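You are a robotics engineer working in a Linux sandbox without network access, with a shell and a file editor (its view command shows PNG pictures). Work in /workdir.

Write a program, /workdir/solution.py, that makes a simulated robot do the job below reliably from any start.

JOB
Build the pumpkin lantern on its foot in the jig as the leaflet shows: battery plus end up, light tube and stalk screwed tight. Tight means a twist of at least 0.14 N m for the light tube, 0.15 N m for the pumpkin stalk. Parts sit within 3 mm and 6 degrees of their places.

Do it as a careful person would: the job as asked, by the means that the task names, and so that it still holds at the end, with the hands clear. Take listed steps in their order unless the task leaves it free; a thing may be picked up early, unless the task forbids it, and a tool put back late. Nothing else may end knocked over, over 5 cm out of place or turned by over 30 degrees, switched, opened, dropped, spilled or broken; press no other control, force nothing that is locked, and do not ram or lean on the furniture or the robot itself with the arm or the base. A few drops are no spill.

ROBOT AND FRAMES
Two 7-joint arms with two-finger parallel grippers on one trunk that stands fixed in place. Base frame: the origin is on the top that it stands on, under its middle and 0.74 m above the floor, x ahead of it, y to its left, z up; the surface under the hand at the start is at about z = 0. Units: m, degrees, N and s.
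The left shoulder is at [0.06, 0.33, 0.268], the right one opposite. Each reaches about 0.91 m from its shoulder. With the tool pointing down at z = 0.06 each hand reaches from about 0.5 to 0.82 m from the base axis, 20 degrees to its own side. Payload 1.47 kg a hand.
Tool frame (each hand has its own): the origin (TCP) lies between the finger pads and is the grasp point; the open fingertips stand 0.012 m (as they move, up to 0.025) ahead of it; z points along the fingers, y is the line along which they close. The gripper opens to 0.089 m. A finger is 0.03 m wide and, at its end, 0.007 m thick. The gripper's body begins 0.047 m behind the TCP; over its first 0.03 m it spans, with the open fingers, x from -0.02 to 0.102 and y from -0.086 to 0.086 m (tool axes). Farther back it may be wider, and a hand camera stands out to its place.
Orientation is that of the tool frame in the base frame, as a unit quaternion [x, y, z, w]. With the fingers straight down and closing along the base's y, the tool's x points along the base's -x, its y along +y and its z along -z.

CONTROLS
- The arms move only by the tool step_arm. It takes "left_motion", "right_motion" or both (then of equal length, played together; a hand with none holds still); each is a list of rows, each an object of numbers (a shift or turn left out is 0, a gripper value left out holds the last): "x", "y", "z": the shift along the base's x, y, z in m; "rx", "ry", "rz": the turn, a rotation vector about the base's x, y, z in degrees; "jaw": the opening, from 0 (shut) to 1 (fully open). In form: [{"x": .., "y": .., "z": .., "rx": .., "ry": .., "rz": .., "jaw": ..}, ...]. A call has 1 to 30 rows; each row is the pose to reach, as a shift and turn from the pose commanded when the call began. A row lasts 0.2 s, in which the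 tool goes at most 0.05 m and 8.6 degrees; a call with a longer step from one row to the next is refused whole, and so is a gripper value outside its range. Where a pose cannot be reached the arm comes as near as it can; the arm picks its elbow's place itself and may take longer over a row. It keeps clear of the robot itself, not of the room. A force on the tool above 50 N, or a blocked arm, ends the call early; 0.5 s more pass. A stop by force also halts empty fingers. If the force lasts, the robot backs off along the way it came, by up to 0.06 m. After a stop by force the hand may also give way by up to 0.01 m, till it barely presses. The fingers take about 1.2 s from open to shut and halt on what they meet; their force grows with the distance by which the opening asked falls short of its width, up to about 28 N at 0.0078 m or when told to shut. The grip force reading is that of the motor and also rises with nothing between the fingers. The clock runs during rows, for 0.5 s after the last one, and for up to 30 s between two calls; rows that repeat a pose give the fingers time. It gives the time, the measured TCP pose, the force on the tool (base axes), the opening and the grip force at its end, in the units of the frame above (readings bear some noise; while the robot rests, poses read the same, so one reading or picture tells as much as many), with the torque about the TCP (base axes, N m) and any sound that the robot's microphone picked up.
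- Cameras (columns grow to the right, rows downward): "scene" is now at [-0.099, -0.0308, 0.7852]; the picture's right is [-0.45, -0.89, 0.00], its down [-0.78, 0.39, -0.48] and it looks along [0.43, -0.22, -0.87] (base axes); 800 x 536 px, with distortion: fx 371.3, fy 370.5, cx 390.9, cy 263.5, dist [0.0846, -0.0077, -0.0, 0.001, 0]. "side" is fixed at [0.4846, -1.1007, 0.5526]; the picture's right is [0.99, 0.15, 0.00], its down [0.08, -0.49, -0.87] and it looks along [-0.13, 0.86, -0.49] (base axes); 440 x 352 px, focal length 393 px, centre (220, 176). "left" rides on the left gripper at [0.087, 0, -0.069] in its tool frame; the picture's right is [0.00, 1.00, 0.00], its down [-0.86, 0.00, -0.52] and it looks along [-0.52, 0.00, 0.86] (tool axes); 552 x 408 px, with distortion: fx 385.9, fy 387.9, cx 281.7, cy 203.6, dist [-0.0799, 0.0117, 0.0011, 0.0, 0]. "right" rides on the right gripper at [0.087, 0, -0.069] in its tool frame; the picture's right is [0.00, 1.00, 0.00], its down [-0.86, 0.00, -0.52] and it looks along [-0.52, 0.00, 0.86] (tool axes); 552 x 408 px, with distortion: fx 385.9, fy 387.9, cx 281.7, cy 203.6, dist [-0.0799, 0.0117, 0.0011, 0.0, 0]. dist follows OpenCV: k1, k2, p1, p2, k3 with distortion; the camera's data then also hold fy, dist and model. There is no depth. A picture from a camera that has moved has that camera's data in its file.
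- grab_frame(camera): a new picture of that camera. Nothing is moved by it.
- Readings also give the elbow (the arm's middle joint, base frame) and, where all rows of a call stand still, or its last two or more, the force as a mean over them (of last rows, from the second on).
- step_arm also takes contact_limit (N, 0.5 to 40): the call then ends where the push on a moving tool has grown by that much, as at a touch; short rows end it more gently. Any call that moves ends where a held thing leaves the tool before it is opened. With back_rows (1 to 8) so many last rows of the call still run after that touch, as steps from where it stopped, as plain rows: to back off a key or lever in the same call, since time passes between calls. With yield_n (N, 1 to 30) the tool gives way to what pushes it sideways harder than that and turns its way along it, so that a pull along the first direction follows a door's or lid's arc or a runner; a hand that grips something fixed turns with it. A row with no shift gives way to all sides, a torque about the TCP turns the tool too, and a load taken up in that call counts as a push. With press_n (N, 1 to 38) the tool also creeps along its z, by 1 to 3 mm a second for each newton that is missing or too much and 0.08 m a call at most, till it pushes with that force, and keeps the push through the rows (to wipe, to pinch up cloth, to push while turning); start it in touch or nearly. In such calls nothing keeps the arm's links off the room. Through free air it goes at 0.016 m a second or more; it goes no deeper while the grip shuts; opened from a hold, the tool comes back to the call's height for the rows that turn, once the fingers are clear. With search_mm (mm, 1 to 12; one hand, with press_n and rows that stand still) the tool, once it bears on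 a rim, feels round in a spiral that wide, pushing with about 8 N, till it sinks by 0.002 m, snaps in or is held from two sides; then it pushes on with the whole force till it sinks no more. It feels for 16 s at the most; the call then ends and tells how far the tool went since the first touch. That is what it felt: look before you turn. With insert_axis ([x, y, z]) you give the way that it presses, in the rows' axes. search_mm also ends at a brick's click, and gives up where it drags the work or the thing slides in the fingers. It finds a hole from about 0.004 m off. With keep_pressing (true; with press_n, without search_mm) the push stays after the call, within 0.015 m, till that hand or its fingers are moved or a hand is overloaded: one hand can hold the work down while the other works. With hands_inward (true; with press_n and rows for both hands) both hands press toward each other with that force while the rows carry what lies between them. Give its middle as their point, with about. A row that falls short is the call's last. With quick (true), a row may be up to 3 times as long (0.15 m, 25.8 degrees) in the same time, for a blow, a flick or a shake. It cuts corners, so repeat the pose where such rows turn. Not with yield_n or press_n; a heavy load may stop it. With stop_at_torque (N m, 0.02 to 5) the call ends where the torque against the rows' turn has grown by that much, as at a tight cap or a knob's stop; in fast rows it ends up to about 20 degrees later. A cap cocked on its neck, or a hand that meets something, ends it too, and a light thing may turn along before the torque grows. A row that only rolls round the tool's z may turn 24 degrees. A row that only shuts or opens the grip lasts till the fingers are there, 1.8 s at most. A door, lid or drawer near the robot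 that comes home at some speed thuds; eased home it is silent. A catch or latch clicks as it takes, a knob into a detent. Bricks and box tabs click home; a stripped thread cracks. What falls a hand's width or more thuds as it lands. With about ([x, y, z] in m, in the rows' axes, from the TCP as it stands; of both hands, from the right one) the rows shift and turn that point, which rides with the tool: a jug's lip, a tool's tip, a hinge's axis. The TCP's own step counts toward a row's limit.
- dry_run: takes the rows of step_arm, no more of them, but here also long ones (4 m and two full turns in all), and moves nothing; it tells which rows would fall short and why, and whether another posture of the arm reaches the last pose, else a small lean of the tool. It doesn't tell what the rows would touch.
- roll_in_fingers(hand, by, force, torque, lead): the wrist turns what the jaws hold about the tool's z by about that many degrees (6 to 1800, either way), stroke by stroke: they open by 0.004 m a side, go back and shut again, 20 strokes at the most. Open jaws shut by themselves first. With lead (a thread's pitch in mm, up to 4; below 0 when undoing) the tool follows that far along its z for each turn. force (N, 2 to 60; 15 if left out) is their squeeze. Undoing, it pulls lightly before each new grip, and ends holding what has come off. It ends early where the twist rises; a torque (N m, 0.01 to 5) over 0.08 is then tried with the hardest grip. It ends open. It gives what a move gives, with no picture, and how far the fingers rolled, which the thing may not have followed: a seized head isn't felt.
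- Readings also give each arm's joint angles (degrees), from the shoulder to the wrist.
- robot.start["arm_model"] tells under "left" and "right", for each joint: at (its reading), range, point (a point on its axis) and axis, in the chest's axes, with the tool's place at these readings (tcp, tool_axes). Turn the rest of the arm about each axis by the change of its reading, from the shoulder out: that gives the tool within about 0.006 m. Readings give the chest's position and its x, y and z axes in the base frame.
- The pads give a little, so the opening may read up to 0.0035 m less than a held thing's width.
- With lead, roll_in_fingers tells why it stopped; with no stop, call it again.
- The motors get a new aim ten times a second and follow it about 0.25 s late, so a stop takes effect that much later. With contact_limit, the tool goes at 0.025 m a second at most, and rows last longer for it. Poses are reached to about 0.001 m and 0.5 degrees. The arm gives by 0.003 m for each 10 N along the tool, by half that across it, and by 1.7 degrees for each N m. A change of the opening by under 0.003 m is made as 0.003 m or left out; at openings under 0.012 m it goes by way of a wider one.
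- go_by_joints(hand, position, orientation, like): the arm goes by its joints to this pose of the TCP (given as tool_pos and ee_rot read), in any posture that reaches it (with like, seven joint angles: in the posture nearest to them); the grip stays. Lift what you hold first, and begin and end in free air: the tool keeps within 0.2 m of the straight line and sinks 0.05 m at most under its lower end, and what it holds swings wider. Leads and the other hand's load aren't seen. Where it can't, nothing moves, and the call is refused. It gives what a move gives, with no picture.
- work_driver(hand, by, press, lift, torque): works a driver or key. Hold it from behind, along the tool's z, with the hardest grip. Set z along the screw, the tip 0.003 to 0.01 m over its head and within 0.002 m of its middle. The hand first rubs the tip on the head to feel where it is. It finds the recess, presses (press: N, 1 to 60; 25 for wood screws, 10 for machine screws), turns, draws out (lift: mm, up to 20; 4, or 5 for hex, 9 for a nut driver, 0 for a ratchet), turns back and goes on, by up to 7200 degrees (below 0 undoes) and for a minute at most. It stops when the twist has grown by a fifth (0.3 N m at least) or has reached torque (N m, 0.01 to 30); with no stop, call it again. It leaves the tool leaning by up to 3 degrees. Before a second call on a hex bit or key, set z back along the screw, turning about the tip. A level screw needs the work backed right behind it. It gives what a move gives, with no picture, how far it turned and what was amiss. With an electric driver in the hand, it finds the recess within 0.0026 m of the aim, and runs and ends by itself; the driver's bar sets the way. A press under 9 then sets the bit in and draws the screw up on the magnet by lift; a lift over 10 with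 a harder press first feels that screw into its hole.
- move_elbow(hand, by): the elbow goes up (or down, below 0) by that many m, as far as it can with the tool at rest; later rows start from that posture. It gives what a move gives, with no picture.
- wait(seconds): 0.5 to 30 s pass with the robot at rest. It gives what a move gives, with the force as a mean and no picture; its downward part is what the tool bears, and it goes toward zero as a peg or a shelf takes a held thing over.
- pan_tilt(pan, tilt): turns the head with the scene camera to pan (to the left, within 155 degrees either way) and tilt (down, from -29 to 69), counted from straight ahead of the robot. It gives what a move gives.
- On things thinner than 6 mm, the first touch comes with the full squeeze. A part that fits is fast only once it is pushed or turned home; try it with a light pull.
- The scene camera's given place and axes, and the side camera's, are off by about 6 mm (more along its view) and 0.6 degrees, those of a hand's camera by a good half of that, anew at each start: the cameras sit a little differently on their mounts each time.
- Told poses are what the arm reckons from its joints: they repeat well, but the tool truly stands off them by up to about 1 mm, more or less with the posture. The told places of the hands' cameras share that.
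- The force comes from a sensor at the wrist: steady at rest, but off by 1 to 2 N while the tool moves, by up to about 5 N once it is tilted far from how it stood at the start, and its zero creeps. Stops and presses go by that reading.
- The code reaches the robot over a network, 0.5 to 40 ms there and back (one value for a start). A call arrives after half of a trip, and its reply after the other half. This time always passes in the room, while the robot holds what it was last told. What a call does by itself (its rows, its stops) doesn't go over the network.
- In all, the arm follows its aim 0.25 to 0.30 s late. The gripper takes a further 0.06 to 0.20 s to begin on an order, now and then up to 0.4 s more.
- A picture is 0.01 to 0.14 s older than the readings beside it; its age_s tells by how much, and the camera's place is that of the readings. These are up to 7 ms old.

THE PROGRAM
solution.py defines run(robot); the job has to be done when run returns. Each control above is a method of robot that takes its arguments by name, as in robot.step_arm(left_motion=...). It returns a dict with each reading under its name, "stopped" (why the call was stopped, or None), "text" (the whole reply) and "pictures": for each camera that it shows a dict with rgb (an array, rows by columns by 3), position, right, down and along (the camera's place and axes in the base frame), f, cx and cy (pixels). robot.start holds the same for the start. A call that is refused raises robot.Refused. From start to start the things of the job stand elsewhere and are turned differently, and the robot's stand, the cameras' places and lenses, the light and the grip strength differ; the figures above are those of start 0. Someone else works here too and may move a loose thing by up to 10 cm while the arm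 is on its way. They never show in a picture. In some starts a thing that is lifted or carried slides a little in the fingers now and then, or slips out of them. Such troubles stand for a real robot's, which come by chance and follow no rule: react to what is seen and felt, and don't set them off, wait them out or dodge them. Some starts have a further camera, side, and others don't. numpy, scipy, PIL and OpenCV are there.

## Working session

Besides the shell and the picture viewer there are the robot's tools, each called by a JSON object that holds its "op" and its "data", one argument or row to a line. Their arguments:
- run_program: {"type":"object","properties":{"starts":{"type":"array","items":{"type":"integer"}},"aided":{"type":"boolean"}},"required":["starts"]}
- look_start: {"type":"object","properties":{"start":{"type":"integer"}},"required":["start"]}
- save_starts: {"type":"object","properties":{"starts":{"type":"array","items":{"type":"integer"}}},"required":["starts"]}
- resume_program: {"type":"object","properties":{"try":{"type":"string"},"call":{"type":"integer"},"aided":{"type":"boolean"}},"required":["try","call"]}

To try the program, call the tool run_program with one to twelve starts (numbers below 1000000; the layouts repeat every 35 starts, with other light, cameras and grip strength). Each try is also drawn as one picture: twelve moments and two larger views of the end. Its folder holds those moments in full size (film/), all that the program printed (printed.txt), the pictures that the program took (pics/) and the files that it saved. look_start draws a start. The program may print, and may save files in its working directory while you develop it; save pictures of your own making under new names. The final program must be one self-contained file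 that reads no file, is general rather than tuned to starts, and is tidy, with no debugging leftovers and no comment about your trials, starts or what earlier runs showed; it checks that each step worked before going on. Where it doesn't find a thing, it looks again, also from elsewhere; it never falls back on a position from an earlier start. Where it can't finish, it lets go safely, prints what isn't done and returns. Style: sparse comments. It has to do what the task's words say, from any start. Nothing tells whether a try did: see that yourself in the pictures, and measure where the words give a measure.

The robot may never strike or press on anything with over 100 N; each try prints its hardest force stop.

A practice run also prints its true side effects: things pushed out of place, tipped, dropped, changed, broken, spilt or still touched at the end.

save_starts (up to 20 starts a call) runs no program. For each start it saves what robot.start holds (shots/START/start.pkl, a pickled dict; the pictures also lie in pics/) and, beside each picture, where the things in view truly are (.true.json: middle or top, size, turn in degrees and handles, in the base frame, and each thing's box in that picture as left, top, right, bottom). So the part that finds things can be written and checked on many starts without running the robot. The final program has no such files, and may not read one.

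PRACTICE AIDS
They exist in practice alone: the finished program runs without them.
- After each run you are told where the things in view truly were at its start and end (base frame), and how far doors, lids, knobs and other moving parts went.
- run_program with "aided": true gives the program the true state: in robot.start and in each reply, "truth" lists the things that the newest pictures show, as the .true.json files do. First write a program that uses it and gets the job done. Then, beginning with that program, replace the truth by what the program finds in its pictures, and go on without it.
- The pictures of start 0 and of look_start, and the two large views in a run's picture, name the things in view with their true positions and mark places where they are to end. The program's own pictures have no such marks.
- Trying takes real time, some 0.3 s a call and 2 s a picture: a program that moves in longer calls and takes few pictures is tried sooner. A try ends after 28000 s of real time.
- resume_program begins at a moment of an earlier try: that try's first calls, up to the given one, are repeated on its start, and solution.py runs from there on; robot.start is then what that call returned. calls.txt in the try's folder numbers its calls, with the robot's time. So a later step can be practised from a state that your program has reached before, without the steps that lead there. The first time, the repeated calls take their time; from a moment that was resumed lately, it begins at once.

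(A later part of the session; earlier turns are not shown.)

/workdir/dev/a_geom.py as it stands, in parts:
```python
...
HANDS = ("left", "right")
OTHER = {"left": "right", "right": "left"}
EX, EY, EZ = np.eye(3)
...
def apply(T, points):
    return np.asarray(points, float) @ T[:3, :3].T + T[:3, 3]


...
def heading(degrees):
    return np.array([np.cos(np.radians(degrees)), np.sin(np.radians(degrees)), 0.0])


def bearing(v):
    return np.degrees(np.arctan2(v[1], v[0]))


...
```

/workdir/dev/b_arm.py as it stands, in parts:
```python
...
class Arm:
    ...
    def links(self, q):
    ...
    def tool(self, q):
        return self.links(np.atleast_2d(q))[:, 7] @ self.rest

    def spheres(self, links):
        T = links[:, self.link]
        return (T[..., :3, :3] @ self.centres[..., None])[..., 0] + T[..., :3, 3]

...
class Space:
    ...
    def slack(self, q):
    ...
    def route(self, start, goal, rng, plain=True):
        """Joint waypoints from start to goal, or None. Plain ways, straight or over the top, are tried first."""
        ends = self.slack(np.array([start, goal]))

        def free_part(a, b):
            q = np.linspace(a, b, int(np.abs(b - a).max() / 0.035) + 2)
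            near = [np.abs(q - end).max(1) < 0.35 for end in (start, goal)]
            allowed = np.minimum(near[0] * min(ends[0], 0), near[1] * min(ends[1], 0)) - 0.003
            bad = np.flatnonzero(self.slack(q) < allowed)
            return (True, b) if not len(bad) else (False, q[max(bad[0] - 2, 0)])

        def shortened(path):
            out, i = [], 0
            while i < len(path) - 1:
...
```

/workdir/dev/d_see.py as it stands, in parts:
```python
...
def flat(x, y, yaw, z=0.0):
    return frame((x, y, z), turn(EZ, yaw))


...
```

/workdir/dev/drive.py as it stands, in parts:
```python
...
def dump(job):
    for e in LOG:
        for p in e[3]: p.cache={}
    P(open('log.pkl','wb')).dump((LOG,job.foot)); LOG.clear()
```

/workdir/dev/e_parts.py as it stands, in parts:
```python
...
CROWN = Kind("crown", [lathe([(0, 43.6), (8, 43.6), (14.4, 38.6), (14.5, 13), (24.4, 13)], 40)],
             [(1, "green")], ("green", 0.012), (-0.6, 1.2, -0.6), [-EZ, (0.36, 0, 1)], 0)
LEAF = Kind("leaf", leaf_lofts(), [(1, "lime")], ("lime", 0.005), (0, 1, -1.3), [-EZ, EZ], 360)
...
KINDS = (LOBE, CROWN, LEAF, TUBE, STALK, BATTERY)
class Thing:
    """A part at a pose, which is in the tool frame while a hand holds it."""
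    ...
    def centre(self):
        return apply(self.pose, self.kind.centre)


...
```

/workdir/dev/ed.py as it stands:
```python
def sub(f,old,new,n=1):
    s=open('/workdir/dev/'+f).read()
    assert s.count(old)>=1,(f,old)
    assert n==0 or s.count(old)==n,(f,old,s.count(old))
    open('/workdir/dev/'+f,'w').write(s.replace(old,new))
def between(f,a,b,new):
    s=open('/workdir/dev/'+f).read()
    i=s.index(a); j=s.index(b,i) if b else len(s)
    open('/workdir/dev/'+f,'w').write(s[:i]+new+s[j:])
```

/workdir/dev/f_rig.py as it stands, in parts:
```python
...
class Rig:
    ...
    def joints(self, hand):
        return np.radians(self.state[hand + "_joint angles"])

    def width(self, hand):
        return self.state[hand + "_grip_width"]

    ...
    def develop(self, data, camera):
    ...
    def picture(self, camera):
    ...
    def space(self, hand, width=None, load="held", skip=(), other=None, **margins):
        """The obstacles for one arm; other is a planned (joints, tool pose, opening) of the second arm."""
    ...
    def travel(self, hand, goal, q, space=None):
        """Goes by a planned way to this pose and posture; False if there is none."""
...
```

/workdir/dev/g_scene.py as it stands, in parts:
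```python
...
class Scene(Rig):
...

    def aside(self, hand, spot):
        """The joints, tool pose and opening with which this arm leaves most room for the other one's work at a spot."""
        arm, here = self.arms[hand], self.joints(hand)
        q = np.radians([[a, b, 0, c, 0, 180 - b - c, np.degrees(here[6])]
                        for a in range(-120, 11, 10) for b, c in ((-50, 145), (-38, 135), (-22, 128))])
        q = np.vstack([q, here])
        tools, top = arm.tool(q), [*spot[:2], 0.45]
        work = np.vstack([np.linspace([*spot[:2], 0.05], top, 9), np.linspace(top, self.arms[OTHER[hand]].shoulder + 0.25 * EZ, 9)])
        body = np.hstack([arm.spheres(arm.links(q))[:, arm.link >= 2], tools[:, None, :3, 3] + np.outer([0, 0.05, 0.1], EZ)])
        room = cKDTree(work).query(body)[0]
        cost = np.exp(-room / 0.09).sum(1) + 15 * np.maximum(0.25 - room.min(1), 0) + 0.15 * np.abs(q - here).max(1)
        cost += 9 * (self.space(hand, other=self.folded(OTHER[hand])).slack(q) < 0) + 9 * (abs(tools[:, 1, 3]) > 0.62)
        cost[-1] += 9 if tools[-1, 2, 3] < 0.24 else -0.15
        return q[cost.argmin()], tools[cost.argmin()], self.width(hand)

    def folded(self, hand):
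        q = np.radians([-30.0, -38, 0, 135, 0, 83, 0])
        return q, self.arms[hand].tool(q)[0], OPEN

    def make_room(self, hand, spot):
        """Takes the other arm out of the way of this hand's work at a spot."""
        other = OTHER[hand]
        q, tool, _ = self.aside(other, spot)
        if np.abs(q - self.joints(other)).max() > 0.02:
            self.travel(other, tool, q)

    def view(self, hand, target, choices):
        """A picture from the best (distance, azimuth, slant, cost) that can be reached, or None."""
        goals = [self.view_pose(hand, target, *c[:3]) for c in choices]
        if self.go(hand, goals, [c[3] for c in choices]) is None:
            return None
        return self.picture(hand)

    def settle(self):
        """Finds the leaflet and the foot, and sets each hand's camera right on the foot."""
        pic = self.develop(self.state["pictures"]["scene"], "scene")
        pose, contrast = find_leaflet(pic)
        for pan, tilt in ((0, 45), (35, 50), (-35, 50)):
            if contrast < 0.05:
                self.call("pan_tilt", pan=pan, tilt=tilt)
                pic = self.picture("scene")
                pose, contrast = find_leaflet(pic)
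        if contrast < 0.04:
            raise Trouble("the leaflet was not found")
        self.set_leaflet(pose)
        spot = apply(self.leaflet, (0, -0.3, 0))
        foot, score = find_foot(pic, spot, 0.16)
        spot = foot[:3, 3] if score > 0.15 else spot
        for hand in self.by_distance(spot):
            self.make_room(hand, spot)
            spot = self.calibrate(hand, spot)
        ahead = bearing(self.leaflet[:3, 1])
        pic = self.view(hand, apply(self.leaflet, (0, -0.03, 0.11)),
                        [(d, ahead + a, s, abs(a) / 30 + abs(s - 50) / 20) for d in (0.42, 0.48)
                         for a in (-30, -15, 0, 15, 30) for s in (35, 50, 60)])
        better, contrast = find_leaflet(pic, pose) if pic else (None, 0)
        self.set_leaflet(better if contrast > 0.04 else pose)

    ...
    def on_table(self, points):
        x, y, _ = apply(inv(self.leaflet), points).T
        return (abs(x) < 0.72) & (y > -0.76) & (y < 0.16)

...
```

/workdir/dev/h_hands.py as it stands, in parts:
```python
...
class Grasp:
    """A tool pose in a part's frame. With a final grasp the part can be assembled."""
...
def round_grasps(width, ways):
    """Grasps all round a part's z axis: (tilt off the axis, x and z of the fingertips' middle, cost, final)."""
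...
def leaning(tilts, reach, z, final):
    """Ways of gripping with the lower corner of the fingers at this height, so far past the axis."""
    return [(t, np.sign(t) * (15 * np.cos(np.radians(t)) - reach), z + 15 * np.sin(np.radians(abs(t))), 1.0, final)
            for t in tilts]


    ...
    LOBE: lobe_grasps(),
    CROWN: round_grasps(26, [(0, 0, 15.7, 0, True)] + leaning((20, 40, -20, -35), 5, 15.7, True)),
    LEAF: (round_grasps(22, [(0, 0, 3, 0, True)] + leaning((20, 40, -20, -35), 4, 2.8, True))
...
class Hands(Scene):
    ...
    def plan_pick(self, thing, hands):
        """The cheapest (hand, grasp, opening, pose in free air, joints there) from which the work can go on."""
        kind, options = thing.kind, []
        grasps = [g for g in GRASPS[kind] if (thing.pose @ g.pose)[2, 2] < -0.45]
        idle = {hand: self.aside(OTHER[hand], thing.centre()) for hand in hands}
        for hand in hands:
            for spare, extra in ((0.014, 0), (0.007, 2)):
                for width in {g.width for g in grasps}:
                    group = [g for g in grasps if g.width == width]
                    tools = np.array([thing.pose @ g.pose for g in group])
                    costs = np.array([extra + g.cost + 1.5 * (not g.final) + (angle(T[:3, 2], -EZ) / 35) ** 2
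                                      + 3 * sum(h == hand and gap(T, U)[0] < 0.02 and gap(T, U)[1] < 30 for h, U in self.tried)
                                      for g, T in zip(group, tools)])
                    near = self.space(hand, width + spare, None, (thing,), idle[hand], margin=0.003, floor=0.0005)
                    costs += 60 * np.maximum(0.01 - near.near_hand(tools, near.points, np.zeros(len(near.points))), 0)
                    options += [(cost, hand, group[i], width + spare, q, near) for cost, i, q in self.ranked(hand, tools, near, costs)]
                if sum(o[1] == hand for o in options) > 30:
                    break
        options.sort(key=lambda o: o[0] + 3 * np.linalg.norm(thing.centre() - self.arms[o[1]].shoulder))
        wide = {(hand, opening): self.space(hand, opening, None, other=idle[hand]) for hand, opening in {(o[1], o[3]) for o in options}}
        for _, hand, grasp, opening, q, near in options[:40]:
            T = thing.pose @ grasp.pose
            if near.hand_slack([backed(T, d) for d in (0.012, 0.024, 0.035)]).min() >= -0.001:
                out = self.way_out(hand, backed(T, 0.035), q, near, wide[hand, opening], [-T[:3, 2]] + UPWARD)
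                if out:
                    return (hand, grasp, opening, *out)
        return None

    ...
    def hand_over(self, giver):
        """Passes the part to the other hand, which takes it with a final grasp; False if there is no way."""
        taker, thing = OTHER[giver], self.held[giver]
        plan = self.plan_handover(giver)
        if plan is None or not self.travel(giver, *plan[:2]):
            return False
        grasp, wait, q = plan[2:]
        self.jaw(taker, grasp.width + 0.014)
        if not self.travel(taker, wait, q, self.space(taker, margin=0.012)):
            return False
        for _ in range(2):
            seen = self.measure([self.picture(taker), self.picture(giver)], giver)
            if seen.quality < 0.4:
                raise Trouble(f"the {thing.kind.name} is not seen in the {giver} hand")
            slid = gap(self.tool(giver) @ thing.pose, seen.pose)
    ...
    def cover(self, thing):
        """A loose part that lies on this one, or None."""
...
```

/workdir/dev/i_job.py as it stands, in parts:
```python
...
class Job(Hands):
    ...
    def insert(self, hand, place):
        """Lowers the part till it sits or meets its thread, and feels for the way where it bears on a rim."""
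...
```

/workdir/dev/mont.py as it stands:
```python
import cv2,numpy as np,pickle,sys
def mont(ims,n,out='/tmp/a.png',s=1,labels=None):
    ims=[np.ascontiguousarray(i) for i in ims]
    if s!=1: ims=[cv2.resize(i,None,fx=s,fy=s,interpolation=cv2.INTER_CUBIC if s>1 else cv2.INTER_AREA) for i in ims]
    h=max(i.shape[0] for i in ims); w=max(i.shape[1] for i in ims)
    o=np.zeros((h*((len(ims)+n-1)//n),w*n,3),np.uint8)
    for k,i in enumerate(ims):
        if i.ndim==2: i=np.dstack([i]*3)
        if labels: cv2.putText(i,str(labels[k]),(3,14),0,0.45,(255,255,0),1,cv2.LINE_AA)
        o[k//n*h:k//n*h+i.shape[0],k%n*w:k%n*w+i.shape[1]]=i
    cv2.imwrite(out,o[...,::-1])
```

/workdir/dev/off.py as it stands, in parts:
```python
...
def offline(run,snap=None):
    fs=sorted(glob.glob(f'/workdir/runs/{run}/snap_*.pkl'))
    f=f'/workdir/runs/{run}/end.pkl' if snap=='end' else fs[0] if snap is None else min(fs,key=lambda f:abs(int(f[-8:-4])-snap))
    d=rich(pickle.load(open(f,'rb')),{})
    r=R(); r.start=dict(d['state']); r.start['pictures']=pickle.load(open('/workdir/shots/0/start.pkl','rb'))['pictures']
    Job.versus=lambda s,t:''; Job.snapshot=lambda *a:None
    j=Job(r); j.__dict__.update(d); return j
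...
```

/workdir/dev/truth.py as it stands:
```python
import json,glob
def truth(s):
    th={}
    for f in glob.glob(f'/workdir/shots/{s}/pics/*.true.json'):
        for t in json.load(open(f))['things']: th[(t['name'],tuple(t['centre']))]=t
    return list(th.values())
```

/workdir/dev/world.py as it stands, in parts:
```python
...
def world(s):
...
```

```bash
cd /workdir; cut -c1-250 runs/033_start33/log.txt | head -40; cat runs/033_start33/moves.txt; cat runs/033_start33/printed.txt | head -30; ls runs/033_start33 runs/033_start33/pics; cd dev; cat > /tmp/t.py <<'E'
import sys; sys.path.insert(0,'/workdir/dev')
from world import *
j=offline('033_start33',24)
print(j.leaflet[:3,3],bearing(j.leaflet[:3,0]),j.walls,{h:(T[:3,3],bearing(T[:3,0])) for h,T in j.foot.items()})
for h in HANDS: print(j.tool(h),np.degrees(j.joints(h)))
print([ (t['name'],t['centre'],t['yaw']) for t in truth(33) if 'leaflet' in t['name'] or 'foot' in t['name']])
E
python3 /tmp/t.py
```

```text
[19] fingers 0.040916124698789316 1.0
[19] cal right 5 0.97 [ 0.36  2.45 -6.01] [-0.22  0.34  0.03] [305.57 190.33  -0.17] 44.913131297280046
[24] stopped go_by_joints stopped (right hand): the force on the tool passed its limit at 69 N (the readings are from after the stop); the commanded pose is now the measured one
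[24] TROUBLE prepare the right arm stopped on its way: stopped (right hand): the force on the tool passed its limit at 69 N (the readings are from after the stop); the commanded pose is now the measured one | follow:1143 < travel:1118 < make_room:121
[24] TROUBLE prepare 'scene' | settle:1227 < prepare:2117
[24] TROUBLE prepare 'scene' | settle:1227 < prepare:2117
[24] cpu 4.463646847 wall 8756.266198158264 23.16838574409485 MB 179
[24] TROUBLE run None | 
2.0 go_by_joints left [-31, -22, 0, 128, 0, 74, 152] [32, 12, 10, 97, -2, 70, -137] [-30, -22, 0, 128, 0, 74, 153]
3.5 go_by_joints right [-31, -22, 1, 128, 0, 74, 152] [68, 14, -2, 101, 4, 70, -150] [66, 14, 0, 101, 4, 70, -150]
6.2 go_by_joints right [-31, -22, 1, 128, 0, 74, 152] [71, -6, 1, 137, -10, 37, -146] [71, -6, 0, 137, -10, 37, -146]
9.7 go_by_joints right [-31, -22, 1, 128, 0, 74, 152] [70, 22, -1, 80, 1, 78, -66] [69, 22, 0, 79, 1, 78, -66]
10.9 go_by_joints right [-31, -22, 1, 128, 0, 74, 152] [69, 25, 0, 94, 1, 60, -66] [69, 25, 0, 94, 1, 60, -66]
14.1 go_by_joints right [-31, -22, 1, 128, 0, 74, 152] [65, 18, 0, 107, 0, 44, 0] [65, 18, 0, 107, 0, 44, 0]
17.7 go_by_joints right [-31, -22, 1, 128, 0, 74, 152] [62, 22, -2, 98, 0, 59, 85] [60, 23, 0, 98, -1, 59, 86]
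22.2 go_by_joints right [-31, -22, 1, 128, 0, 74, 152] [18, -18, 33, 114, 11, 74, 125] [18, -18, 33, 114, 11, 74, 125]
23.9 go_by_joints right [-31, -22, 1, 128, 0, 74, 152] [11, -23, 7, 129, -2, 73, 89] [10, -22, 0, 128, 0, 74, 85]
prepare: the right arm stopped on its way: stopped (right hand): the force on the tool passed its limit at 69 N (the readings are from after the stop); the commanded pose is now the measured one
prepare: 'scene'
prepare: 'scene'
Not done: the battery is not on; the light tube is not on; the lobe is not on; the crown is not on; the leaf is not on; the stalk is not on
runs/033_start33:
calls.txt
end.pkl
film
film.png
log.txt
moves.txt
pics
printed.txt
snap_0024.pkl
solution.py

runs/033_start33/pics:
000_left.json
000_left.png
000_right.json
000_right.png
000_scene.json
000_scene.png
000_side.json
000_side.png
004_right.json
004_right.png
008_right.json
008_right.png
013_right.json
013_right.png
016_right.json
016_right.png
020_right.json
020_right.png
[0.58 0.03 0.  ] -137.5 [(array([1., 0., 0.]), -0.3), (array([-0.61,  0.79, -0.  ]), np.float64(-0.4172698500662033)), (array([-0.74,  0.68, -0.  ]), np.float64(-0.4951171970810593))] {'right': (array([ 0.31,  0.19, -0.  ]), np.float64(-135.08686870271998))}
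[[-1.   -0.05 -0.    0.38]
 [-0.05  1.    0.    0.51]
 [ 0.    0.   -1.    0.29]
 [ 0.    0.    0.    1.  ]] [-30.7 -22.    0.7 128.    0.2  74.  152.5]
[[ 0.31 -0.95  0.05  0.41]
 [-0.95 -0.31 -0.08 -0.23]
 [ 0.09 -0.02 -1.    0.3 ]
 [ 0.    0.    0.    1.  ]] [ 10.7 -23.    6.7 128.6  -2.5  73.   89.4]
[('lantern leaflet', [0.57, 0.035, 0.133], -138.0), ('lantern foot', [0.304, 0.191, 0.016], -135.0)]
```

```bash
cd /workdir/dev; cat > /tmp/t.py <<'E'
import sys; sys.path.insert(0,'/workdir/dev')
from world import *
for s in range(35):
    j=world(s); n,o=j.walls[1]
    print(s, f"yaw {bearing(j.foot['left'][:3,0]):.0f}", 'foot',j.foot['left'][:2,3], 'shoulder room',[round(float(n@j.arms[h].shoulder-o),2) for h in HANDS], [ (np.degrees(j.joints(h)[:2]).round().tolist(), round(float(j.space(h).slack(j.joints(h))[0]),3)) for h in HANDS], [np.round(j.robot.start[h+'_joint angles'][:2]).tolist() for h in HANDS])
print(np.degrees(j.arms['right'].low),np.degrees(j.arms['right'].high))
E
python3 /tmp/t.py; ls ../shots/33/pics
```

```text
0 yaw -45 foot [ 0.38 -0.19] shoulder room [0.27, 0.74] [([0.0, -38.0], 0.01), ([-50.0, -22.0], 0.01)] [[43.0, 5.0], [-63.0, -26.0]]
1 yaw -135 foot [0.38 0.19] shoulder room [0.74, 0.27] [([-50.0, -22.0], 0.01), ([10.0, -22.0], 0.001)] [[-79.0, -21.0], [23.0, 16.0]]
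2 yaw -90 foot [ 0.33 -0.1 ] shoulder room [0.63, 0.63] [([0.0, -38.0], 0.01), ([-56.0, -24.0], 0.01)] [[46.0, 7.0], [-56.0, -24.0]]
3 yaw -45 foot [ 0.38 -0.19] shoulder room [0.26, 0.72] [([10.0, -38.0], 0.01), ([-50.0, -22.0], 0.01)] [[38.0, 2.0], [-74.0, -20.0]]
4 yaw -90 foot [ 0.33 -0.2 ] shoulder room [0.68, 0.68] [([-10.0, -22.0], 0.01), ([-30.0, -22.0], 0.01)] [[31.0, 11.0], [-55.0, -36.0]]
5 yaw -45 foot [ 0.38 -0.19] shoulder room [0.26, 0.73] [([10.0, -38.0], 0.01), ([-50.0, -22.0], 0.01)] [[44.0, 17.0], [-56.0, -25.0]]
6 yaw -45 foot [ 0.38 -0.19] shoulder room [0.27, 0.74] [([0.0, -38.0], 0.008), ([-50.0, -22.0], 0.01)] [[30.0, 10.0], [-61.0, -21.0]]
7 yaw -135 foot [0.3  0.12] shoulder room [0.73, 0.26] [([-50.0, -22.0], 0.01), ([0.0, -38.0], 0.001)] [[-53.0, -30.0], [31.0, 5.0]]
8 yaw -135 foot [0.38 0.19] shoulder room [0.73, 0.26] [([-50.0, -22.0], 0.01), ([10.0, -38.0], 0.01)] [[68.0, -45.0], [30.0, 7.0]]
9 yaw -90 foot [ 0.33 -0.2 ] shoulder room [0.69, 0.69] [([-10.0, -22.0], 0.01), ([-30.0, -22.0], 0.01)] [[27.0, 8.0], [-67.0, -22.0]]
10 yaw -135 foot [0.38 0.19] shoulder room [0.72, 0.26] [([-50.0, -22.0], 0.01), ([10.0, -38.0], 0.01)] [[39.0, -39.0], [17.0, 17.0]]
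11 yaw -90 foot [ 0.28 -0.05] shoulder room [0.63, 0.63] [([-30.0, -22.0], 0.01), ([-50.0, -22.0], 0.01)] [[4.0, 10.0], [-90.0, -71.0]]
12 yaw -135 foot [0.38 0.19] shoulder room [0.72, 0.25] [([-50.0, -22.0], 0.01), ([10.0, -38.0], 0.01)] [[-66.0, -19.0], [16.0, 2.0]]
13 yaw -90 foot [ 0.33 -0.1 ] shoulder room [0.66, 0.66] [([0.0, -38.0], 0.01), ([-69.0, -17.0], 0.01)] [[33.0, -9.0], [-69.0, -17.0]]
14 yaw -45 foot [ 0.38 -0.19] shoulder room [0.26, 0.73] [([10.0, -38.0], 0.01), ([-58.0, -18.0], 0.01)] [[15.0, 24.0], [-58.0, -18.0]]
15 yaw -90 foot [ 0.33 -0.1 ] shoulder room [0.69, 0.69] [([-10.0, -22.0], 0.01), ([-50.0, -22.0], 0.01)] [[41.0, 18.0], [-74.0, -21.0]]
16 yaw -135 foot [0.38 0.19] shoulder room [0.73, 0.27] [([-50.0, -22.0], 0.01), ([0.0, -38.0], 0.005)] [[-54.0, -32.0], [32.0, 12.0]]
17 yaw -45 foot [ 0.38 -0.19] shoulder room [0.21, 0.68] [([10.0, -50.0], 0.01), ([-50.0, -22.0], 0.01)] [[14.0, 18.0], [-68.0, -22.0]]
18 yaw -90 foot [0.33 0.2 ] shoulder room [0.68, 0.68] [([-30.0, -22.0], 0.01), ([0.0, -22.0], 0.01)] [[-39.0, -18.0], [30.0, 2.0]]
19 yaw -45 foot [ 0.38 -0.19] shoulder room [0.25, 0.71] [([10.0, -38.0], 0.01), ([-50.0, -22.0], 0.01)] [[44.0, 2.0], [-69.0, -23.0]]
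20 yaw -135 foot [0.38 0.19] shoulder room [0.73, 0.27] [([-50.0, -22.0], 0.01), ([0.0, -38.0], 0.004)] [[-38.0, -39.0], [26.0, 4.0]]
21 yaw -45 foot [ 0.38 -0.19] shoulder room [0.22, 0.69] [([0.0, -50.0], 0.0), ([-50.0, -22.0], 0.01)] [[34.0, 12.0], [-50.0, -39.0]]
22 yaw -90 foot [ 0.28 -0.05] shoulder room [0.61, 0.61] [([-10.0, -22.0], 0.01), ([72.0, -52.0], 0.01)] [[47.0, -14.0], [72.0, -52.0]]
23 yaw -135 foot [0.38 0.19] shoulder room [0.73, 0.26] [([-43.0, -21.0], 0.01), ([10.0, -38.0], 0.01)] [[-43.0, -21.0], [33.0, 11.0]]
24 yaw -45 foot [ 0.38 -0.19] shoulder room [0.25, 0.71] [([10.0, -38.0], 0.01), ([-50.0, -22.0], 0.01)] [[25.0, 6.0], [-60.0, -26.0]]
25 yaw -135 foot [0.38 0.19] shoulder room [0.73, 0.26] [([-50.0, -22.0], 0.01), ([10.0, -38.0], 0.01)] [[60.0, -32.0], [27.0, 4.0]]
26 yaw -90 foot [0.33 0.2 ] shoulder room [0.64, 0.64] [([-30.0, -22.0], 0.01), ([7.0, 4.0], 0.01)] [[-24.0, -13.0], [7.0, 4.0]]
27 yaw -135 foot [0.38 0.19] shoulder room [0.72, 0.26] [([-50.0, -22.0], 0.01), ([10.0, -38.0], 0.01)] [[-55.0, -36.0], [42.0, 2.0]]
28 yaw -135 foot [0.38 0.19] shoulder room [0.73, 0.26] [([-50.0, -22.0], 0.01), ([10.0, -38.0], 0.01)] [[-48.0, -33.0], [38.0, 15.0]]
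29 yaw -135 foot [0.38 0.19] shoulder room [0.72, 0.25] [([-50.0, -22.0], 0.01), ([10.0, -38.0], 0.01)] [[-64.0, -26.0], [44.0, 2.0]]
30 yaw -90 foot [ 0.33 -0.1 ] shoulder room [0.65, 0.65] [([-10.0, -22.0], 0.01), ([-50.0, -22.0], 0.01)] [[28.0, 6.0], [-61.0, -24.0]]
31 yaw -90 foot [ 0.33 -0.1 ] shoulder room [0.66, 0.66] [([0.0, -38.0], 0.01), ([-65.0, -24.0], 0.01)] [[44.0, 4.0], [-65.0, -24.0]]
32 yaw -45 foot [ 0.38 -0.19] shoulder room [0.24, 0.71] [([10.0, -38.0], 0.01), ([-60.0, -38.0], 0.01)] [[23.0, 16.0], [-53.0, -46.0]]
33 yaw -135 foot [0.3  0.19] shoulder room [0.65, 0.19] [([-30.0, -22.0], 0.01), ([-120.0, -38.0], 0.01)] [[-43.0, -17.0], [32.0, 12.0]]
34 yaw -45 foot [ 0.3  -0.12] shoulder room [0.24, 0.7] [([0.0, -50.0], 0.01), ([75.0, -45.0], 0.01)] [[17.0, 16.0], [75.0, -45.0]]
[-171.  -59. -171.    1. -171.  -91. -171.] [171. 114. 171. 177. 171. 174. 171.]
000_left.json
000_left.png
000_left.true.json
000_right.json
000_right.png
000_right.true.json
000_scene.json
000_scene.png
000_scene.true.json
000_side.json
000_side.png
000_side.true.json
```

View /workdir/runs/033_start33/pics/000_scene.png

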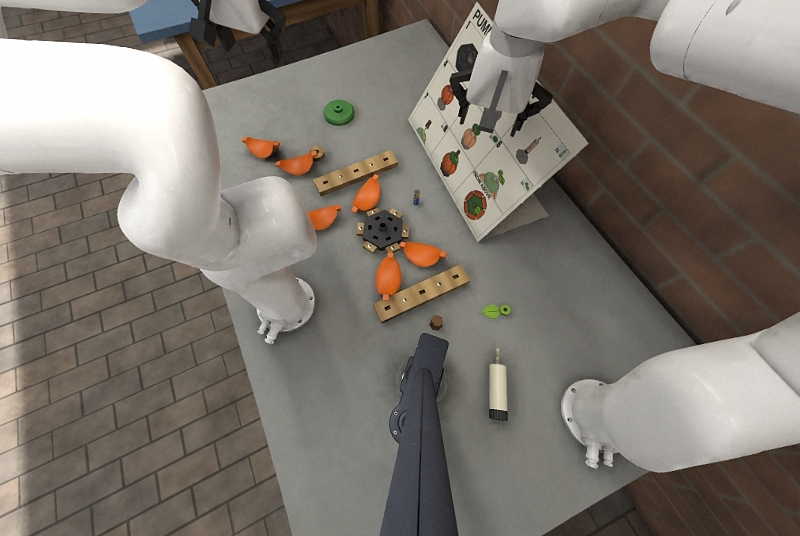

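```bash
cd /workdir/dev; cat > /tmp/e.py <<'E'
import sys; sys.path.insert(0,'/workdir/dev')
from ed import *
between('g_scene.py','    def aside(self, hand, spot):','    def folded(self, hand):','''    def asides(self, hand, spot):
        """Each (joints, tool pose, opening) in which this arm leaves room for the other one's work at a spot, the best first."""
        arm, here = self.arms[hand], self.joints(hand)
        q = np.radians([[a, b, 0, c, 0, 180 - b - c, np.degrees(here[6])]
                        for a in range(-120, 51, 10) for b, c in ((-50, 145), (-38, 135), (-22, 128))])
        q = np.vstack([q, here])
        tools, top = arm.tool(q), [*spot[:2], 0.45]
        work = np.vstack([np.linspace([*spot[:2], 0.05], top, 9), np.linspace(top, self.arms[OTHER[hand]].shoulder + 0.25 * EZ, 9)])
        body = np.hstack([arm.spheres(arm.links(q))[:, arm.link >= 2], tools[:, None, :3, 3] + np.outer([0, 0.05, 0.1], EZ)])
        room = cKDTree(work).query(body)[0]
        cost = np.exp(-room / 0.09).sum(1) + 15 * np.maximum(0.25 - room.min(1), 0) + 0.15 * np.abs(q - here).max(1)
        clear = (self.space(hand, other=self.folded(OTHER[hand])).slack(q) >= 0) & (abs(tools[:, 1, 3]) < 0.62)
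        cost[-1] += -0.15 if clear[-1] and tools[-1, 2, 3] > 0.24 else 9
        clear[-1] = True
        return [(q[i], tools[i], self.width(hand)) for i in np.argsort(cost) if clear[i]]

''')
between('g_scene.py','        q, tool, _ = self.aside(other, spot)','    def view(self','''        for q, tool, _ in self.asides(other, spot)[:5]:
            if np.abs(q - self.joints(other)).max() < 0.02 or self.travel(other, tool, q):
                return

''')
sub('g_scene.py','pic = self.develop(self.state["pictures"]["scene"], "scene")','pic = self.picture("scene")')
sub('h_hands.py','self.aside(OTHER[hand], thing.centre()) for','self.asides(OTHER[hand], thing.centre())[0] for')
sub('b_arm.py','''        ends = self.slack(np.array([start, goal]))
''','''        ends = self.slack(np.array([start, goal]))
        if ends[1] < -0.012:
            return None
''')
sub('h_hands.py','''        if plan is None or not self.travel(giver, *plan[:2]):
            return False
''','''        if plan is None:
            return False
        if not self.travel(giver, *plan[:2]):
            self.make_room(giver, plan[0][:3, 3])
            if not self.travel(giver, *plan[:2]):
                return False
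''')
E
python3 /tmp/e.py; cat ed.py; python3 /tmp/t.py | awk 'NR==18||NR==22||NR>32'; cd ..; cut -c1-220 runs/033_start13/log.txt | grep -v forces | grep -v "] grip" | sed -n '/add crown/,$p' | head -60
```

```text
def sub(f,old,new,n=1):
    s=open('/workdir/dev/'+f).read()
    assert s.count(old)>=1,(f,old)
    assert n==0 or s.count(old)==n,(f,old,s.count(old))
    open('/workdir/dev/'+f,'w').write(s.replace(old,new))
def between(f,a,b,new):
    s=open('/workdir/dev/'+f).read()
    i=s.index(a); j=s.index(b,i) if b else len(s)
    open('/workdir/dev/'+f,'w').write(s[:i]+new+s[j:])
17 yaw -45 foot [ 0.38 -0.19] shoulder room [0.21, 0.68] [([20.0, -38.0], 0.01), ([-50.0, -22.0], 0.01)] [[14.0, 18.0], [-68.0, -22.0]]
21 yaw -45 foot [ 0.38 -0.19] shoulder room [0.22, 0.69] [([0.0, -50.0], 0.0), ([-50.0, -22.0], 0.01)] [[34.0, 12.0], [-50.0, -39.0]]
32 yaw -45 foot [ 0.38 -0.19] shoulder room [0.24, 0.71] [([10.0, -38.0], 0.01), ([-60.0, -38.0], 0.01)] [[23.0, 16.0], [-53.0, -46.0]]
33 yaw -135 foot [0.3  0.19] shoulder room [0.65, 0.19] [([-30.0, -22.0], 0.01), ([20.0, -38.0], 0.006)] [[-43.0, -17.0], [32.0, 12.0]]
34 yaw -45 foot [ 0.3  -0.12] shoulder room [0.24, 0.7] [([0.0, -50.0], 0.01), ([75.0, -45.0], 0.01)] [[17.0, 16.0], [75.0, -45.0]]
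[-171.  -59. -171.    1. -171.  -91. -171.] [171. 114. 171. 177. 171. 174. 171.]
[687] === add crown 3
[696] pick crown left q0.85 d0.3 a0.0 tilt0 w0.026 True [0.48 0.3  0.01] [15. 15.] | err [ 0.71 -1.24  0.01] tilt 0/0
[707] stopped go_by_joints stopped (left hand): the held thing left the tool; the commanded pose is now the measured one
[707] TROUBLE add the crown slipped out of the left hand | call:1021 < follow:1133 < travel:1118 < hover:1933 < bring:1940 < add:2094
[707] === add crown 2
[726] pick crown right q0.81 d18.3 a0.0 tilt0 w0.026 True [ 0.43 -0.05  0.02] [ 9.71 12.46] | err [ 1.02 -0.18 16.44] tilt 0/180
[735] pick crown right q0.76 d0.4 a0.0 tilt0 w0.026 True [ 0.43 -0.05  0.02] [10.04 12.55] | err [ 1.14 -0.13 16.06] tilt 0/180
[742] TROUBLE add the right hand closed to 0 mm, not 26 mm | grip:1598 < pick:1658 < fetch:1880 < add:2093
[743] === add crown 3
[758] pick crown right q0.85 d0.5 a0.0 tilt0 w0.026 True [ 0.43 -0.04  0.02] [15. 15.] | err [ 1.45  0.17 16.45] tilt 0/180
[764] TROUBLE add the right hand closed to 0 mm, not 26 mm | grip:1598 < pick:1658 < fetch:1880 < add:2093
[765] === add crown 3
[779] pick crown right q0.83 d0.4 a0.0 tilt0 w0.026 True [ 0.43 -0.04  0.02] [10.32 13.03] | err [ 1.41  0.25 16.46] tilt 0/180
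[786] TROUBLE add the right hand closed to 0 mm, not 26 mm | grip:1598 < pick:1658 < fetch:1880 < add:2093
[788] === add crown 3
[802] pick crown right q0.85 d0.6 a0.0 tilt0 w0.026 True [ 0.43 -0.04  0.02] [10.37 12.83] | err [ 1.36  0.15 16.13] tilt 0/180
[809] TROUBLE add the right hand closed to 0 mm, not 26 mm | grip:1598 < pick:1658 < fetch:1880 < add:2093
[810] === add crown 3
[828] pick crown left q0.77 d0.4 a0.0 tilt0 w0.026 True [ 0.43 -0.05  0.02] [ 8.94 11.65] | err [ 0.68 -1.79 15.62] tilt 0/180
[835] TROUBLE add the left hand closed to 0 mm, not 26 mm | grip:1598 < pick:1658 < fetch:1880 < add:2093
[838] === add crown 3
[851] pick crown left q0.75 d0.3 a0.0 tilt0 w0.026 True [ 0.43 -0.05  0.02] [15. 15.] | err [ 1.14 -1.76 16.2 ] tilt 0/180
[857] TROUBLE add the left hand closed to 0 mm, not 26 mm | grip:1598 < pick:1658 < fetch:1880 < add:2093
[858] === add crown 3
[872] pick crown left q0.75 d0.5 a0.0 tilt0 w0.026 True [ 0.43 -0.05  0.02] [ 8.9  11.69] | err [ 1.14 -1.41 15.85] tilt 0/180
[878] TROUBLE add the left hand closed to 0 mm, not 26 mm | grip:1598 < pick:1658 < fetch:1880 < add:2093
[879] === add crown 3
[898] pick crown right q0.81 d0.7 a0.0 tilt0 w0.026 True [ 0.43 -0.04  0.02] [3.36 4.04] | err [ 1.22  0.1  15.98] tilt 0/180
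[904] TROUBLE add the right hand closed to 0 mm, not 26 mm | grip:1598 < pick:1658 < fetch:1880 < add:2093
[909] cpu 119.879639205 wall 8753.826651096344 903.9754123687744 MB 398
[909] TROUBLE run None | 
```

```bash
cd /workdir; cut -c1-220 runs/033_start34/log.txt | grep -v forces | head -70
```

```text
[23] fingers 0.07240244736894985 1.0
[23] cal left 5 0.93 [ 2.21  3.4  -0.02] [ 0.26  0.24 -0.35] [ 304.28 -120.27   -0.03] 14.92217541076968
[42] fingers 0.06394164024381949 1.0
[42] cal right 5 0.98 [-1.36  2.8   5.21] [-0.12  0.24 -0.06] [ 303.79 -120.42   -0.13] 15.043878620407067
[77] === add battery 10
[112] TROUBLE add the battery is not where it was | pick:1630 < fetch:1880 < add:2093
[112] === add battery 11
[130] pick battery right q0.70 d0.3 a0.0 tilt0 w0.014 True [0.05 0.07 0.02] [10.69 13.37] | err [-0.39 -0.81 -1.13] tilt 0/0
[134] grip right 0.0141 27.6
[136] stopped step_arm stopped in row 12 (right hand): the held thing left the tool; the commanded pose is now the measured one
[136] TROUBLE add the battery slipped out of the right hand | call:1021 < line:1162 < withdraw:1555 < pick:1661 < fetch:1880 < add:2093
[137] === add battery 10
[172] TROUBLE add no way was found to grip the battery | pick:1664 < fetch:1880 < add:2093
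[172] === add battery 13
[187] pick lobe left q0.90 d0.7 a0.7 tilt23 w0.012 False [-0.03  0.14  0.02] [15. 15.] | err [ 0.91  0.64 -0.48] tilt 101/79
[193] grip left 0.0118 27.9
[205] held lobe left ['l'] q0.86 s0.76 [ 0.24 -0.68  0.04] [ 0.23 -0.38  0.39] | err [ 0.18  0.21 -1.29] tilt 80/101
[223] TROUBLE add no way was found to grip the battery | pick:1664 < fetch:1880 < add:2093
[223] === add battery 13
[237] TROUBLE add no way was found to grip the battery | pick:1664 < fetch:1880 < add:2093
[238] === add battery 13
[244] TROUBLE add no way was found to grip the battery | pick:1664 < fetch:1880 < add:2093
[248] === add battery 13
[262] TROUBLE add no way was found to grip the battery | pick:1664 < fetch:1880 < add:2093
[262] === add battery 13
[268] TROUBLE add no way was found to grip the battery | pick:1664 < fetch:1880 < add:2093
[268] === add battery 13
[278] TROUBLE add no way was found to grip the battery | pick:1664 < fetch:1880 < add:2093
[285] cpu 52.791953243 wall 8765.434558868408 300.0137085914612 MB 314
[285] TROUBLE run None | 
```

```bash
cd /workdir/dev; python3 off.py 033_start13 764 3; cp /tmp/a.png /tmp/b.png; python3 off.py 033_start34 237 2; ls ../runs/033_start34/pics | tail -12
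```

```text
lobe [ 0.29 -0.12  0.06] q0.94 s0.93 True 0
light tube [ 0.33 -0.1   0.07] q0.87 s1.00 True 0
lobe [ 0.33 -0.05  0.06] q0.94 s0.91 True 0
lobe [ 0.37 -0.13  0.06] q0.92 s0.92 True 0
lobe [ 0.29 -0.08  0.06] q0.92 s0.87 True 0
lobe [ 0.33 -0.15  0.06] q0.89 s0.90 True 0
lobe [ 0.37 -0.08  0.06] q0.91 s0.86 True 0
battery [ 0.33 -0.1   0.03] q0.74 s1.00 True 0
stalk [ 0.46 -0.13  0.01] q0.90 s1.00 False 0
crown [ 0.43 -0.04  0.02] q0.85 s0.99 False 2
leaf [ 0.39 -0.43  0.  ] q0.85 s0.76 False 0
crown [ 0.03 -0.18  0.01] q0.98 s1.00 False 0
lobe [ 0.25 -0.34  0.02] q0.96 s1.00 False 0
leaf [ 0.71 -0.15  0.  ] q0.94 s1.00 False 0
lobe [ 0.44 -0.35  0.02] q0.94 s1.00 False 0
light tube [ 0.59 -0.45  0.01] q0.93 s1.00 False 0
lobe [ 0.35 -0.01  0.02] q0.95 s0.97 False 0
stalk [ 0.52 -0.27  0.01] q0.92 s1.00 False 0
lobe [ 0.4  -0.19  0.02] q0.96 s0.93 False 0
battery [0.01 0.08 0.01] q0.79 s1.00 False 3
lobe [ 0.61 -0.21  0.02] q0.90 s0.86 False 0
lobe [ 0.26 -0.01  0.01] q0.74 s0.86 False 0
stalk [ 0.68 -0.28  0.01] q0.70 s0.83 False 0
stalk [-0.26  0.34  0.01] q0.76 s0.70 False 0
205_left.json
205_left.png
209_left.json
209_left.png
212_left.json
212_left.png
215_left.json
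215_left.png
220_right.json
220_right.png
223_right.json
223_right.png
```

View /tmp/b.png

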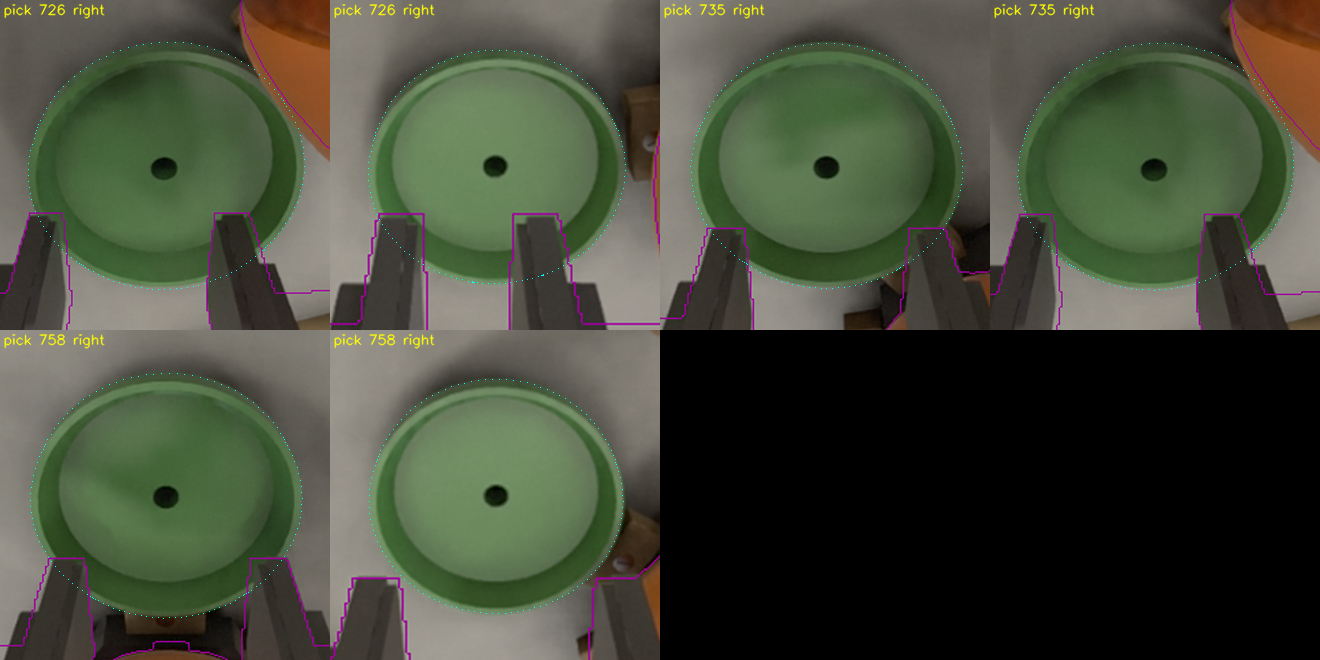

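```bash
nproc; free -g | head -2; cd /workdir/dev; cat > t_cover.py <<'E'
import sys; sys.path.insert(0,'/workdir/dev')
from world import *
from multiprocessing import Pool
def one(a):
    s,n=a
    j=world(s); rng=np.random.default_rng(s); out=[]; base=list(j.things)
    while len(out)<n:
        k=KINDS[rng.integers(6)]; src=[t for t in base if t.kind is k][0]; ref=base[rng.integers(len(base))]
        c=ref.centre()[:2]+rng.uniform(-0.13,0.13,2); r=rng.integers(len(k.rests))
        t=Thing(k,flat(*c,rng.uniform(0,360))@k.rests[r],0.9); t.shown=1
        j.things=[u for u in base if u is not src]
        P=apply(t.pose,k.points); sp=j.space('left')
        if sp.tree.query(P)[0].min()<0.003 or np.hypot(*c)<0.05 or min(np.linalg.norm(P[:,:2]-j.arms[h].shoulder[:2],axis=1).min() for h in HANDS)<0.07 or not j.on_table(t.centre()[None])[0]: continue
        if np.linalg.norm(c-j.foot['left'][:2,3])<0.06: continue
        j.things.append(t); t0=time.time(); p=j.plan_pick(t,HANDS); alone=True
        if p is None:
            j.things=[t]; alone=j.plan_pick(t,HANDS) is not None
        d=dict(mast=np.hypot(*c),base=min(np.linalg.norm(c-j.arms[h].shoulder[:2]) for h in HANDS),**{nm:cKDTree(j.solids[nm]).query(P)[0].min() for nm in ('wood','leaflet')})
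        out.append((s,k.name,r,p is not None,alone,t.pose,d,time.time()-t0))
    return out
if __name__=='__main__':
    with Pool(int(sys.argv[2]) if len(sys.argv)>2 else 4) as p: R_=sum(p.map(one,[(s,int(sys.argv[1])) for s in range(35)]),[])
    pickle.dump(R_,open('/tmp/cover.pkl','wb'))
    for k in KINDS:
        for r in range(len(k.rests)):
            x=[o for o in R_ if o[1]==k.name and o[2]==r]
            print(k.name,r,len(x),'noplan',sum(not o[3] for o in x),'even alone',sum(not o[4] for o in x),f't {np.mean([o[-1] for o in x]):.1f}')
            for o in [o for o in x if not o[4]][:6]: print('     ',o[0],o[5][:2,3],{a:round(float(b),3) for a,b in o[6].items()})
E
cat > /tmp/e.py <<'E'
import sys; sys.path.insert(0,'/workdir/dev')
from ed import *
sub('e_parts.py','[-EZ, (0.36, 0, 1)], 0)','[-EZ, EZ, (0.36, 0, 1)], 0)')
sub('h_hands.py','''    CROWN: round_grasps(26, [(0, 0, 15.7, 0, True)] + leaning((20, 40, -20, -35), 5, 15.7, True)),''',
'''    CROWN: (round_grasps(26, [(0, 0, 15.7, 0, True)] + leaning((20, 40, -20, -35), 5, 15.7, True))
            + [Grasp(40.4 * heading(a) + 7.5 * EZ, EZ, heading(a + side), 6.5) for a in range(0, 360, 20) for side in (90, -90)]),''')
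E
python3 /tmp/e.py; OMP_NUM_THREADS=1 OPENBLAS_NUM_THREADS=1 timeout 550 python3 t_cover.py 30 4
```

```text
2
               total        used        free      shared  buff/cache   available
Mem:               3           0           3           0           0           3
lobe 0 45 noplan 3 even alone 1 t 0.7
      16 [0.8  0.34] {'mast': 0.865, 'base': 0.736, 'wood': 0.188, 'leaflet': 0.168}
lobe 1 30 noplan 9 even alone 6 t 0.5
      11 [ 0.05 -0.17] {'mast': 0.164, 'base': 0.175, 'wood': 0.084, 'leaflet': 0.414}
      19 [ 0.17 -0.11] {'mast': 0.199, 'base': 0.232, 'wood': 0.004, 'leaflet': 0.303}
      23 [0.83 0.31] {'mast': 0.876, 'base': 0.765, 'wood': 0.204, 'leaflet': 0.161}
      23 [0.21 0.46] {'mast': 0.521, 'base': 0.21, 'wood': 0.179, 'leaflet': 0.495}
      24 [ 0.68 -0.45] {'mast': 0.803, 'base': 0.615, 'wood': 0.15, 'leaflet': 0.228}
      25 [0.09 0.07] {'mast': 0.119, 'base': 0.246, 'wood': 0.029, 'leaflet': 0.317}
lobe 2 38 noplan 5 even alone 3 t 0.4
      19 [ 0.18 -0.39] {'mast': 0.424, 'base': 0.128, 'wood': 0.189, 'leaflet': 0.437}
      28 [0.17 0.21] {'mast': 0.276, 'base': 0.162, 'wood': 0.017, 'leaflet': 0.332}
      32 [0.08 0.07] {'mast': 0.111, 'base': 0.258, 'wood': 0.036, 'leaflet': 0.278}
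crown 0 44 noplan 1 even alone 1 t 2.5
      33 [ 0.2  -0.19] {'mast': 0.276, 'base': 0.194, 'wood': 0.12, 'leaflet': 0.175}
crown 1 30 noplan 4 even alone 4 t 1.0
      1 [0.84 0.18] {'mast': 0.86, 'base': 0.794, 'wood': 0.208, 'leaflet': 0.082}
      22 [0.03 0.18] {'mast': 0.18, 'base': 0.155, 'wood': 0.106, 'leaflet': 0.407}
      30 [0.71 0.17] {'mast': 0.728, 'base': 0.667, 'wood': 0.225, 'leaflet': 0.085}
      34 [ 0.66 -0.1 ] {'mast': 0.665, 'base': 0.642, 'wood': 0.11, 'leaflet': 0.007}
crown 2 45 noplan 4 even alone 4 t 1.2
      8 [0.79 0.41] {'mast': 0.885, 'base': 0.73, 'wood': 0.194, 'leaflet': 0.123}
      9 [ 0.17 -0.28] {'mast': 0.321, 'base': 0.121, 'wood': 0.067, 'leaflet': 0.358}
      17 [ 0.18 -0.32] {'mast': 0.37, 'base': 0.125, 'wood': 0.129, 'leaflet': 0.369}
      33 [0.71 0.39] {'mast': 0.809, 'base': 0.651, 'wood': 0.189, 'leaflet': 0.111}
leaf 0 89 noplan 8 even alone 4 t 3.1
      14 [-0.05 -0.05] {'mast': 0.066, 'base': 0.313, 'wood': 0.155, 'leaflet': 0.463}
      24 [ 0.14 -0.  ] {'mast': 0.147, 'base': 0.336, 'wood': 0.003, 'leaflet': 0.207}
      28 [0.03 0.05] {'mast': 0.067, 'base': 0.279, 'wood': 0.098, 'leaflet': 0.358}
      32 [-0.02 -0.07] {'mast': 0.065, 'base': 0.272, 'wood': 0.089, 'leaflet': 0.389}
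leaf 1 93 noplan 42 even alone 30 t 0.4
      0 [ 0.7  -0.62] {'mast': 0.946, 'base': 0.715, 'wood': 0.314, 'leaflet': 0.413}
      2 [ 0.19 -0.46] {'mast': 0.491, 'base': 0.185, 'wood': 0.112, 'leaflet': 0.289}
      3 [ 0.05 -0.24] {'mast': 0.236, 'base': 0.101, 'wood': 0.12, 'leaflet': 0.444}
      4 [ 0.18 -0.38] {'mast': 0.408, 'base': 0.13, 'wood': 0.026, 'leaflet': 0.358}
      4 [ 0.17 -0.41] {'mast': 0.457, 'base': 0.149, 'wood': 0.038, 'leaflet': 0.368}
      5 [ 0.81 -0.46] {'mast': 0.931, 'base': 0.756, 'wood': 0.276, 'leaflet': 0.25}
light tube 0 56 noplan 8 even alone 7 t 1.3
      0 [ 0.85 -0.31] {'mast': 0.938, 'base': 0.805, 'wood': 0.245, 'leaflet': 0.186}
      2 [ 0.12 -0.06] {'mast': 0.115, 'base': 0.328, 'wood': 0.113, 'leaflet': 0.376}
      6 [ 0.19 -0.34] {'mast': 0.401, 'base': 0.098, 'wood': 0.178, 'leaflet': 0.465}
      11 [0.1  0.01] {'mast': 0.076, 'base': 0.296, 'wood': 0.111, 'leaflet': 0.395}
      12 [0.56 0.11] {'mast': 0.614, 'base': 0.573, 'wood': 0.066, 'leaflet': 0.007}
      27 [0.12 0.23] {'mast': 0.234, 'base': 0.107, 'wood': 0.091, 'leaflet': 0.424}
light tube 1 106 noplan 1 even alone 1 t 1.8
      3 [ 0.17 -0.15] {'mast': 0.228, 'base': 0.205, 'wood': 0.008, 'leaflet': 0.331}
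stalk 0 84 noplan 2 even alone 1 t 2.8
      17 [0.18 0.23] {'mast': 0.289, 'base': 0.154, 'wood': 0.23, 'leaflet': 0.246}
stalk 1 62 noplan 22 even alone 13 t 0.7
      6 [0.07 0.07] {'mast': 0.1, 'base': 0.268, 'wood': 0.067, 'leaflet': 0.281}
      7 [-0.1  0.2] {'mast': 0.223, 'base': 0.19, 'wood': 0.216, 'leaflet': 0.563}
      9 [0.05 0.1 ] {'mast': 0.096, 'base': 0.244, 'wood': 0.191, 'leaflet': 0.509}
      12 [0.28 0.19] {'mast': 0.339, 'base': 0.275, 'wood': 0.016, 'leaflet': 0.24}
      14 [ 0.71 -0.26] {'mast': 0.764, 'base': 0.656, 'wood': 0.096, 'leaflet': 0.076}
      17 [ 0.85 -0.28] {'mast': 0.89, 'base': 0.782, 'wood': 0.23, 'leaflet': 0.133}
stalk 2 77 noplan 4 even alone 0 t 1.1
battery 0 100 noplan 3 even alone 3 t 3.6
      5 [ 0.14 -0.31] {'mast': 0.34, 'base': 0.078, 'wood': 0.171, 'leaflet': 0.464}
      6 [0.21 0.27] {'mast': 0.343, 'base': 0.167, 'wood': 0.253, 'leaflet': 0.145}
      32 [0.47 0.12] {'mast': 0.487, 'base': 0.46, 'wood': 0.164, 'leaflet': 0.005}
battery 1 68 noplan 25 even alone 15 t 0.8
      2 [0.25 0.05] {'mast': 0.237, 'base': 0.348, 'wood': 0.011, 'leaflet': 0.265}
      3 [ 0.23 -0.33] {'mast': 0.413, 'base': 0.196, 'wood': 0.098, 'leaflet': 0.377}
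      7 [0.16 0.23] {'mast': 0.307, 'base': 0.146, 'wood': 0.113, 'leaflet': 0.403}
      8 [0.15 0.2 ] {'mast': 0.238, 'base': 0.176, 'wood': 0.025, 'leaflet': 0.362}
      10 [ 0.03 -0.16] {'mast': 0.185, 'base': 0.151, 'wood': 0.281, 'leaflet': 0.296}
      11 [0.15 0.32] {'mast': 0.329, 'base': 0.092, 'wood': 0.066, 'leaflet': 0.35}
battery 2 83 noplan 17 even alone 16 t 0.8
      4 [ 0.08 -0.15] {'mast': 0.172, 'base': 0.179, 'wood': 0.187, 'leaflet': 0.468}
      4 [0.1  0.23] {'mast': 0.252, 'base': 0.103, 'wood': 0.207, 'leaflet': 0.494}
      5 [ 0.1 -0.2] {'mast': 0.226, 'base': 0.134, 'wood': 0.098, 'leaflet': 0.408}
      8 [0.06 0.16] {'mast': 0.168, 'base': 0.173, 'wood': 0.102, 'leaflet': 0.445}
      10 [0.63 0.07] {'mast': 0.63, 'base': 0.624, 'wood': 0.154, 'leaflet': 0.003}
      10 [0.79 0.18] {'mast': 0.812, 'base': 0.745, 'wood': 0.196, 'leaflet': 0.112}
```

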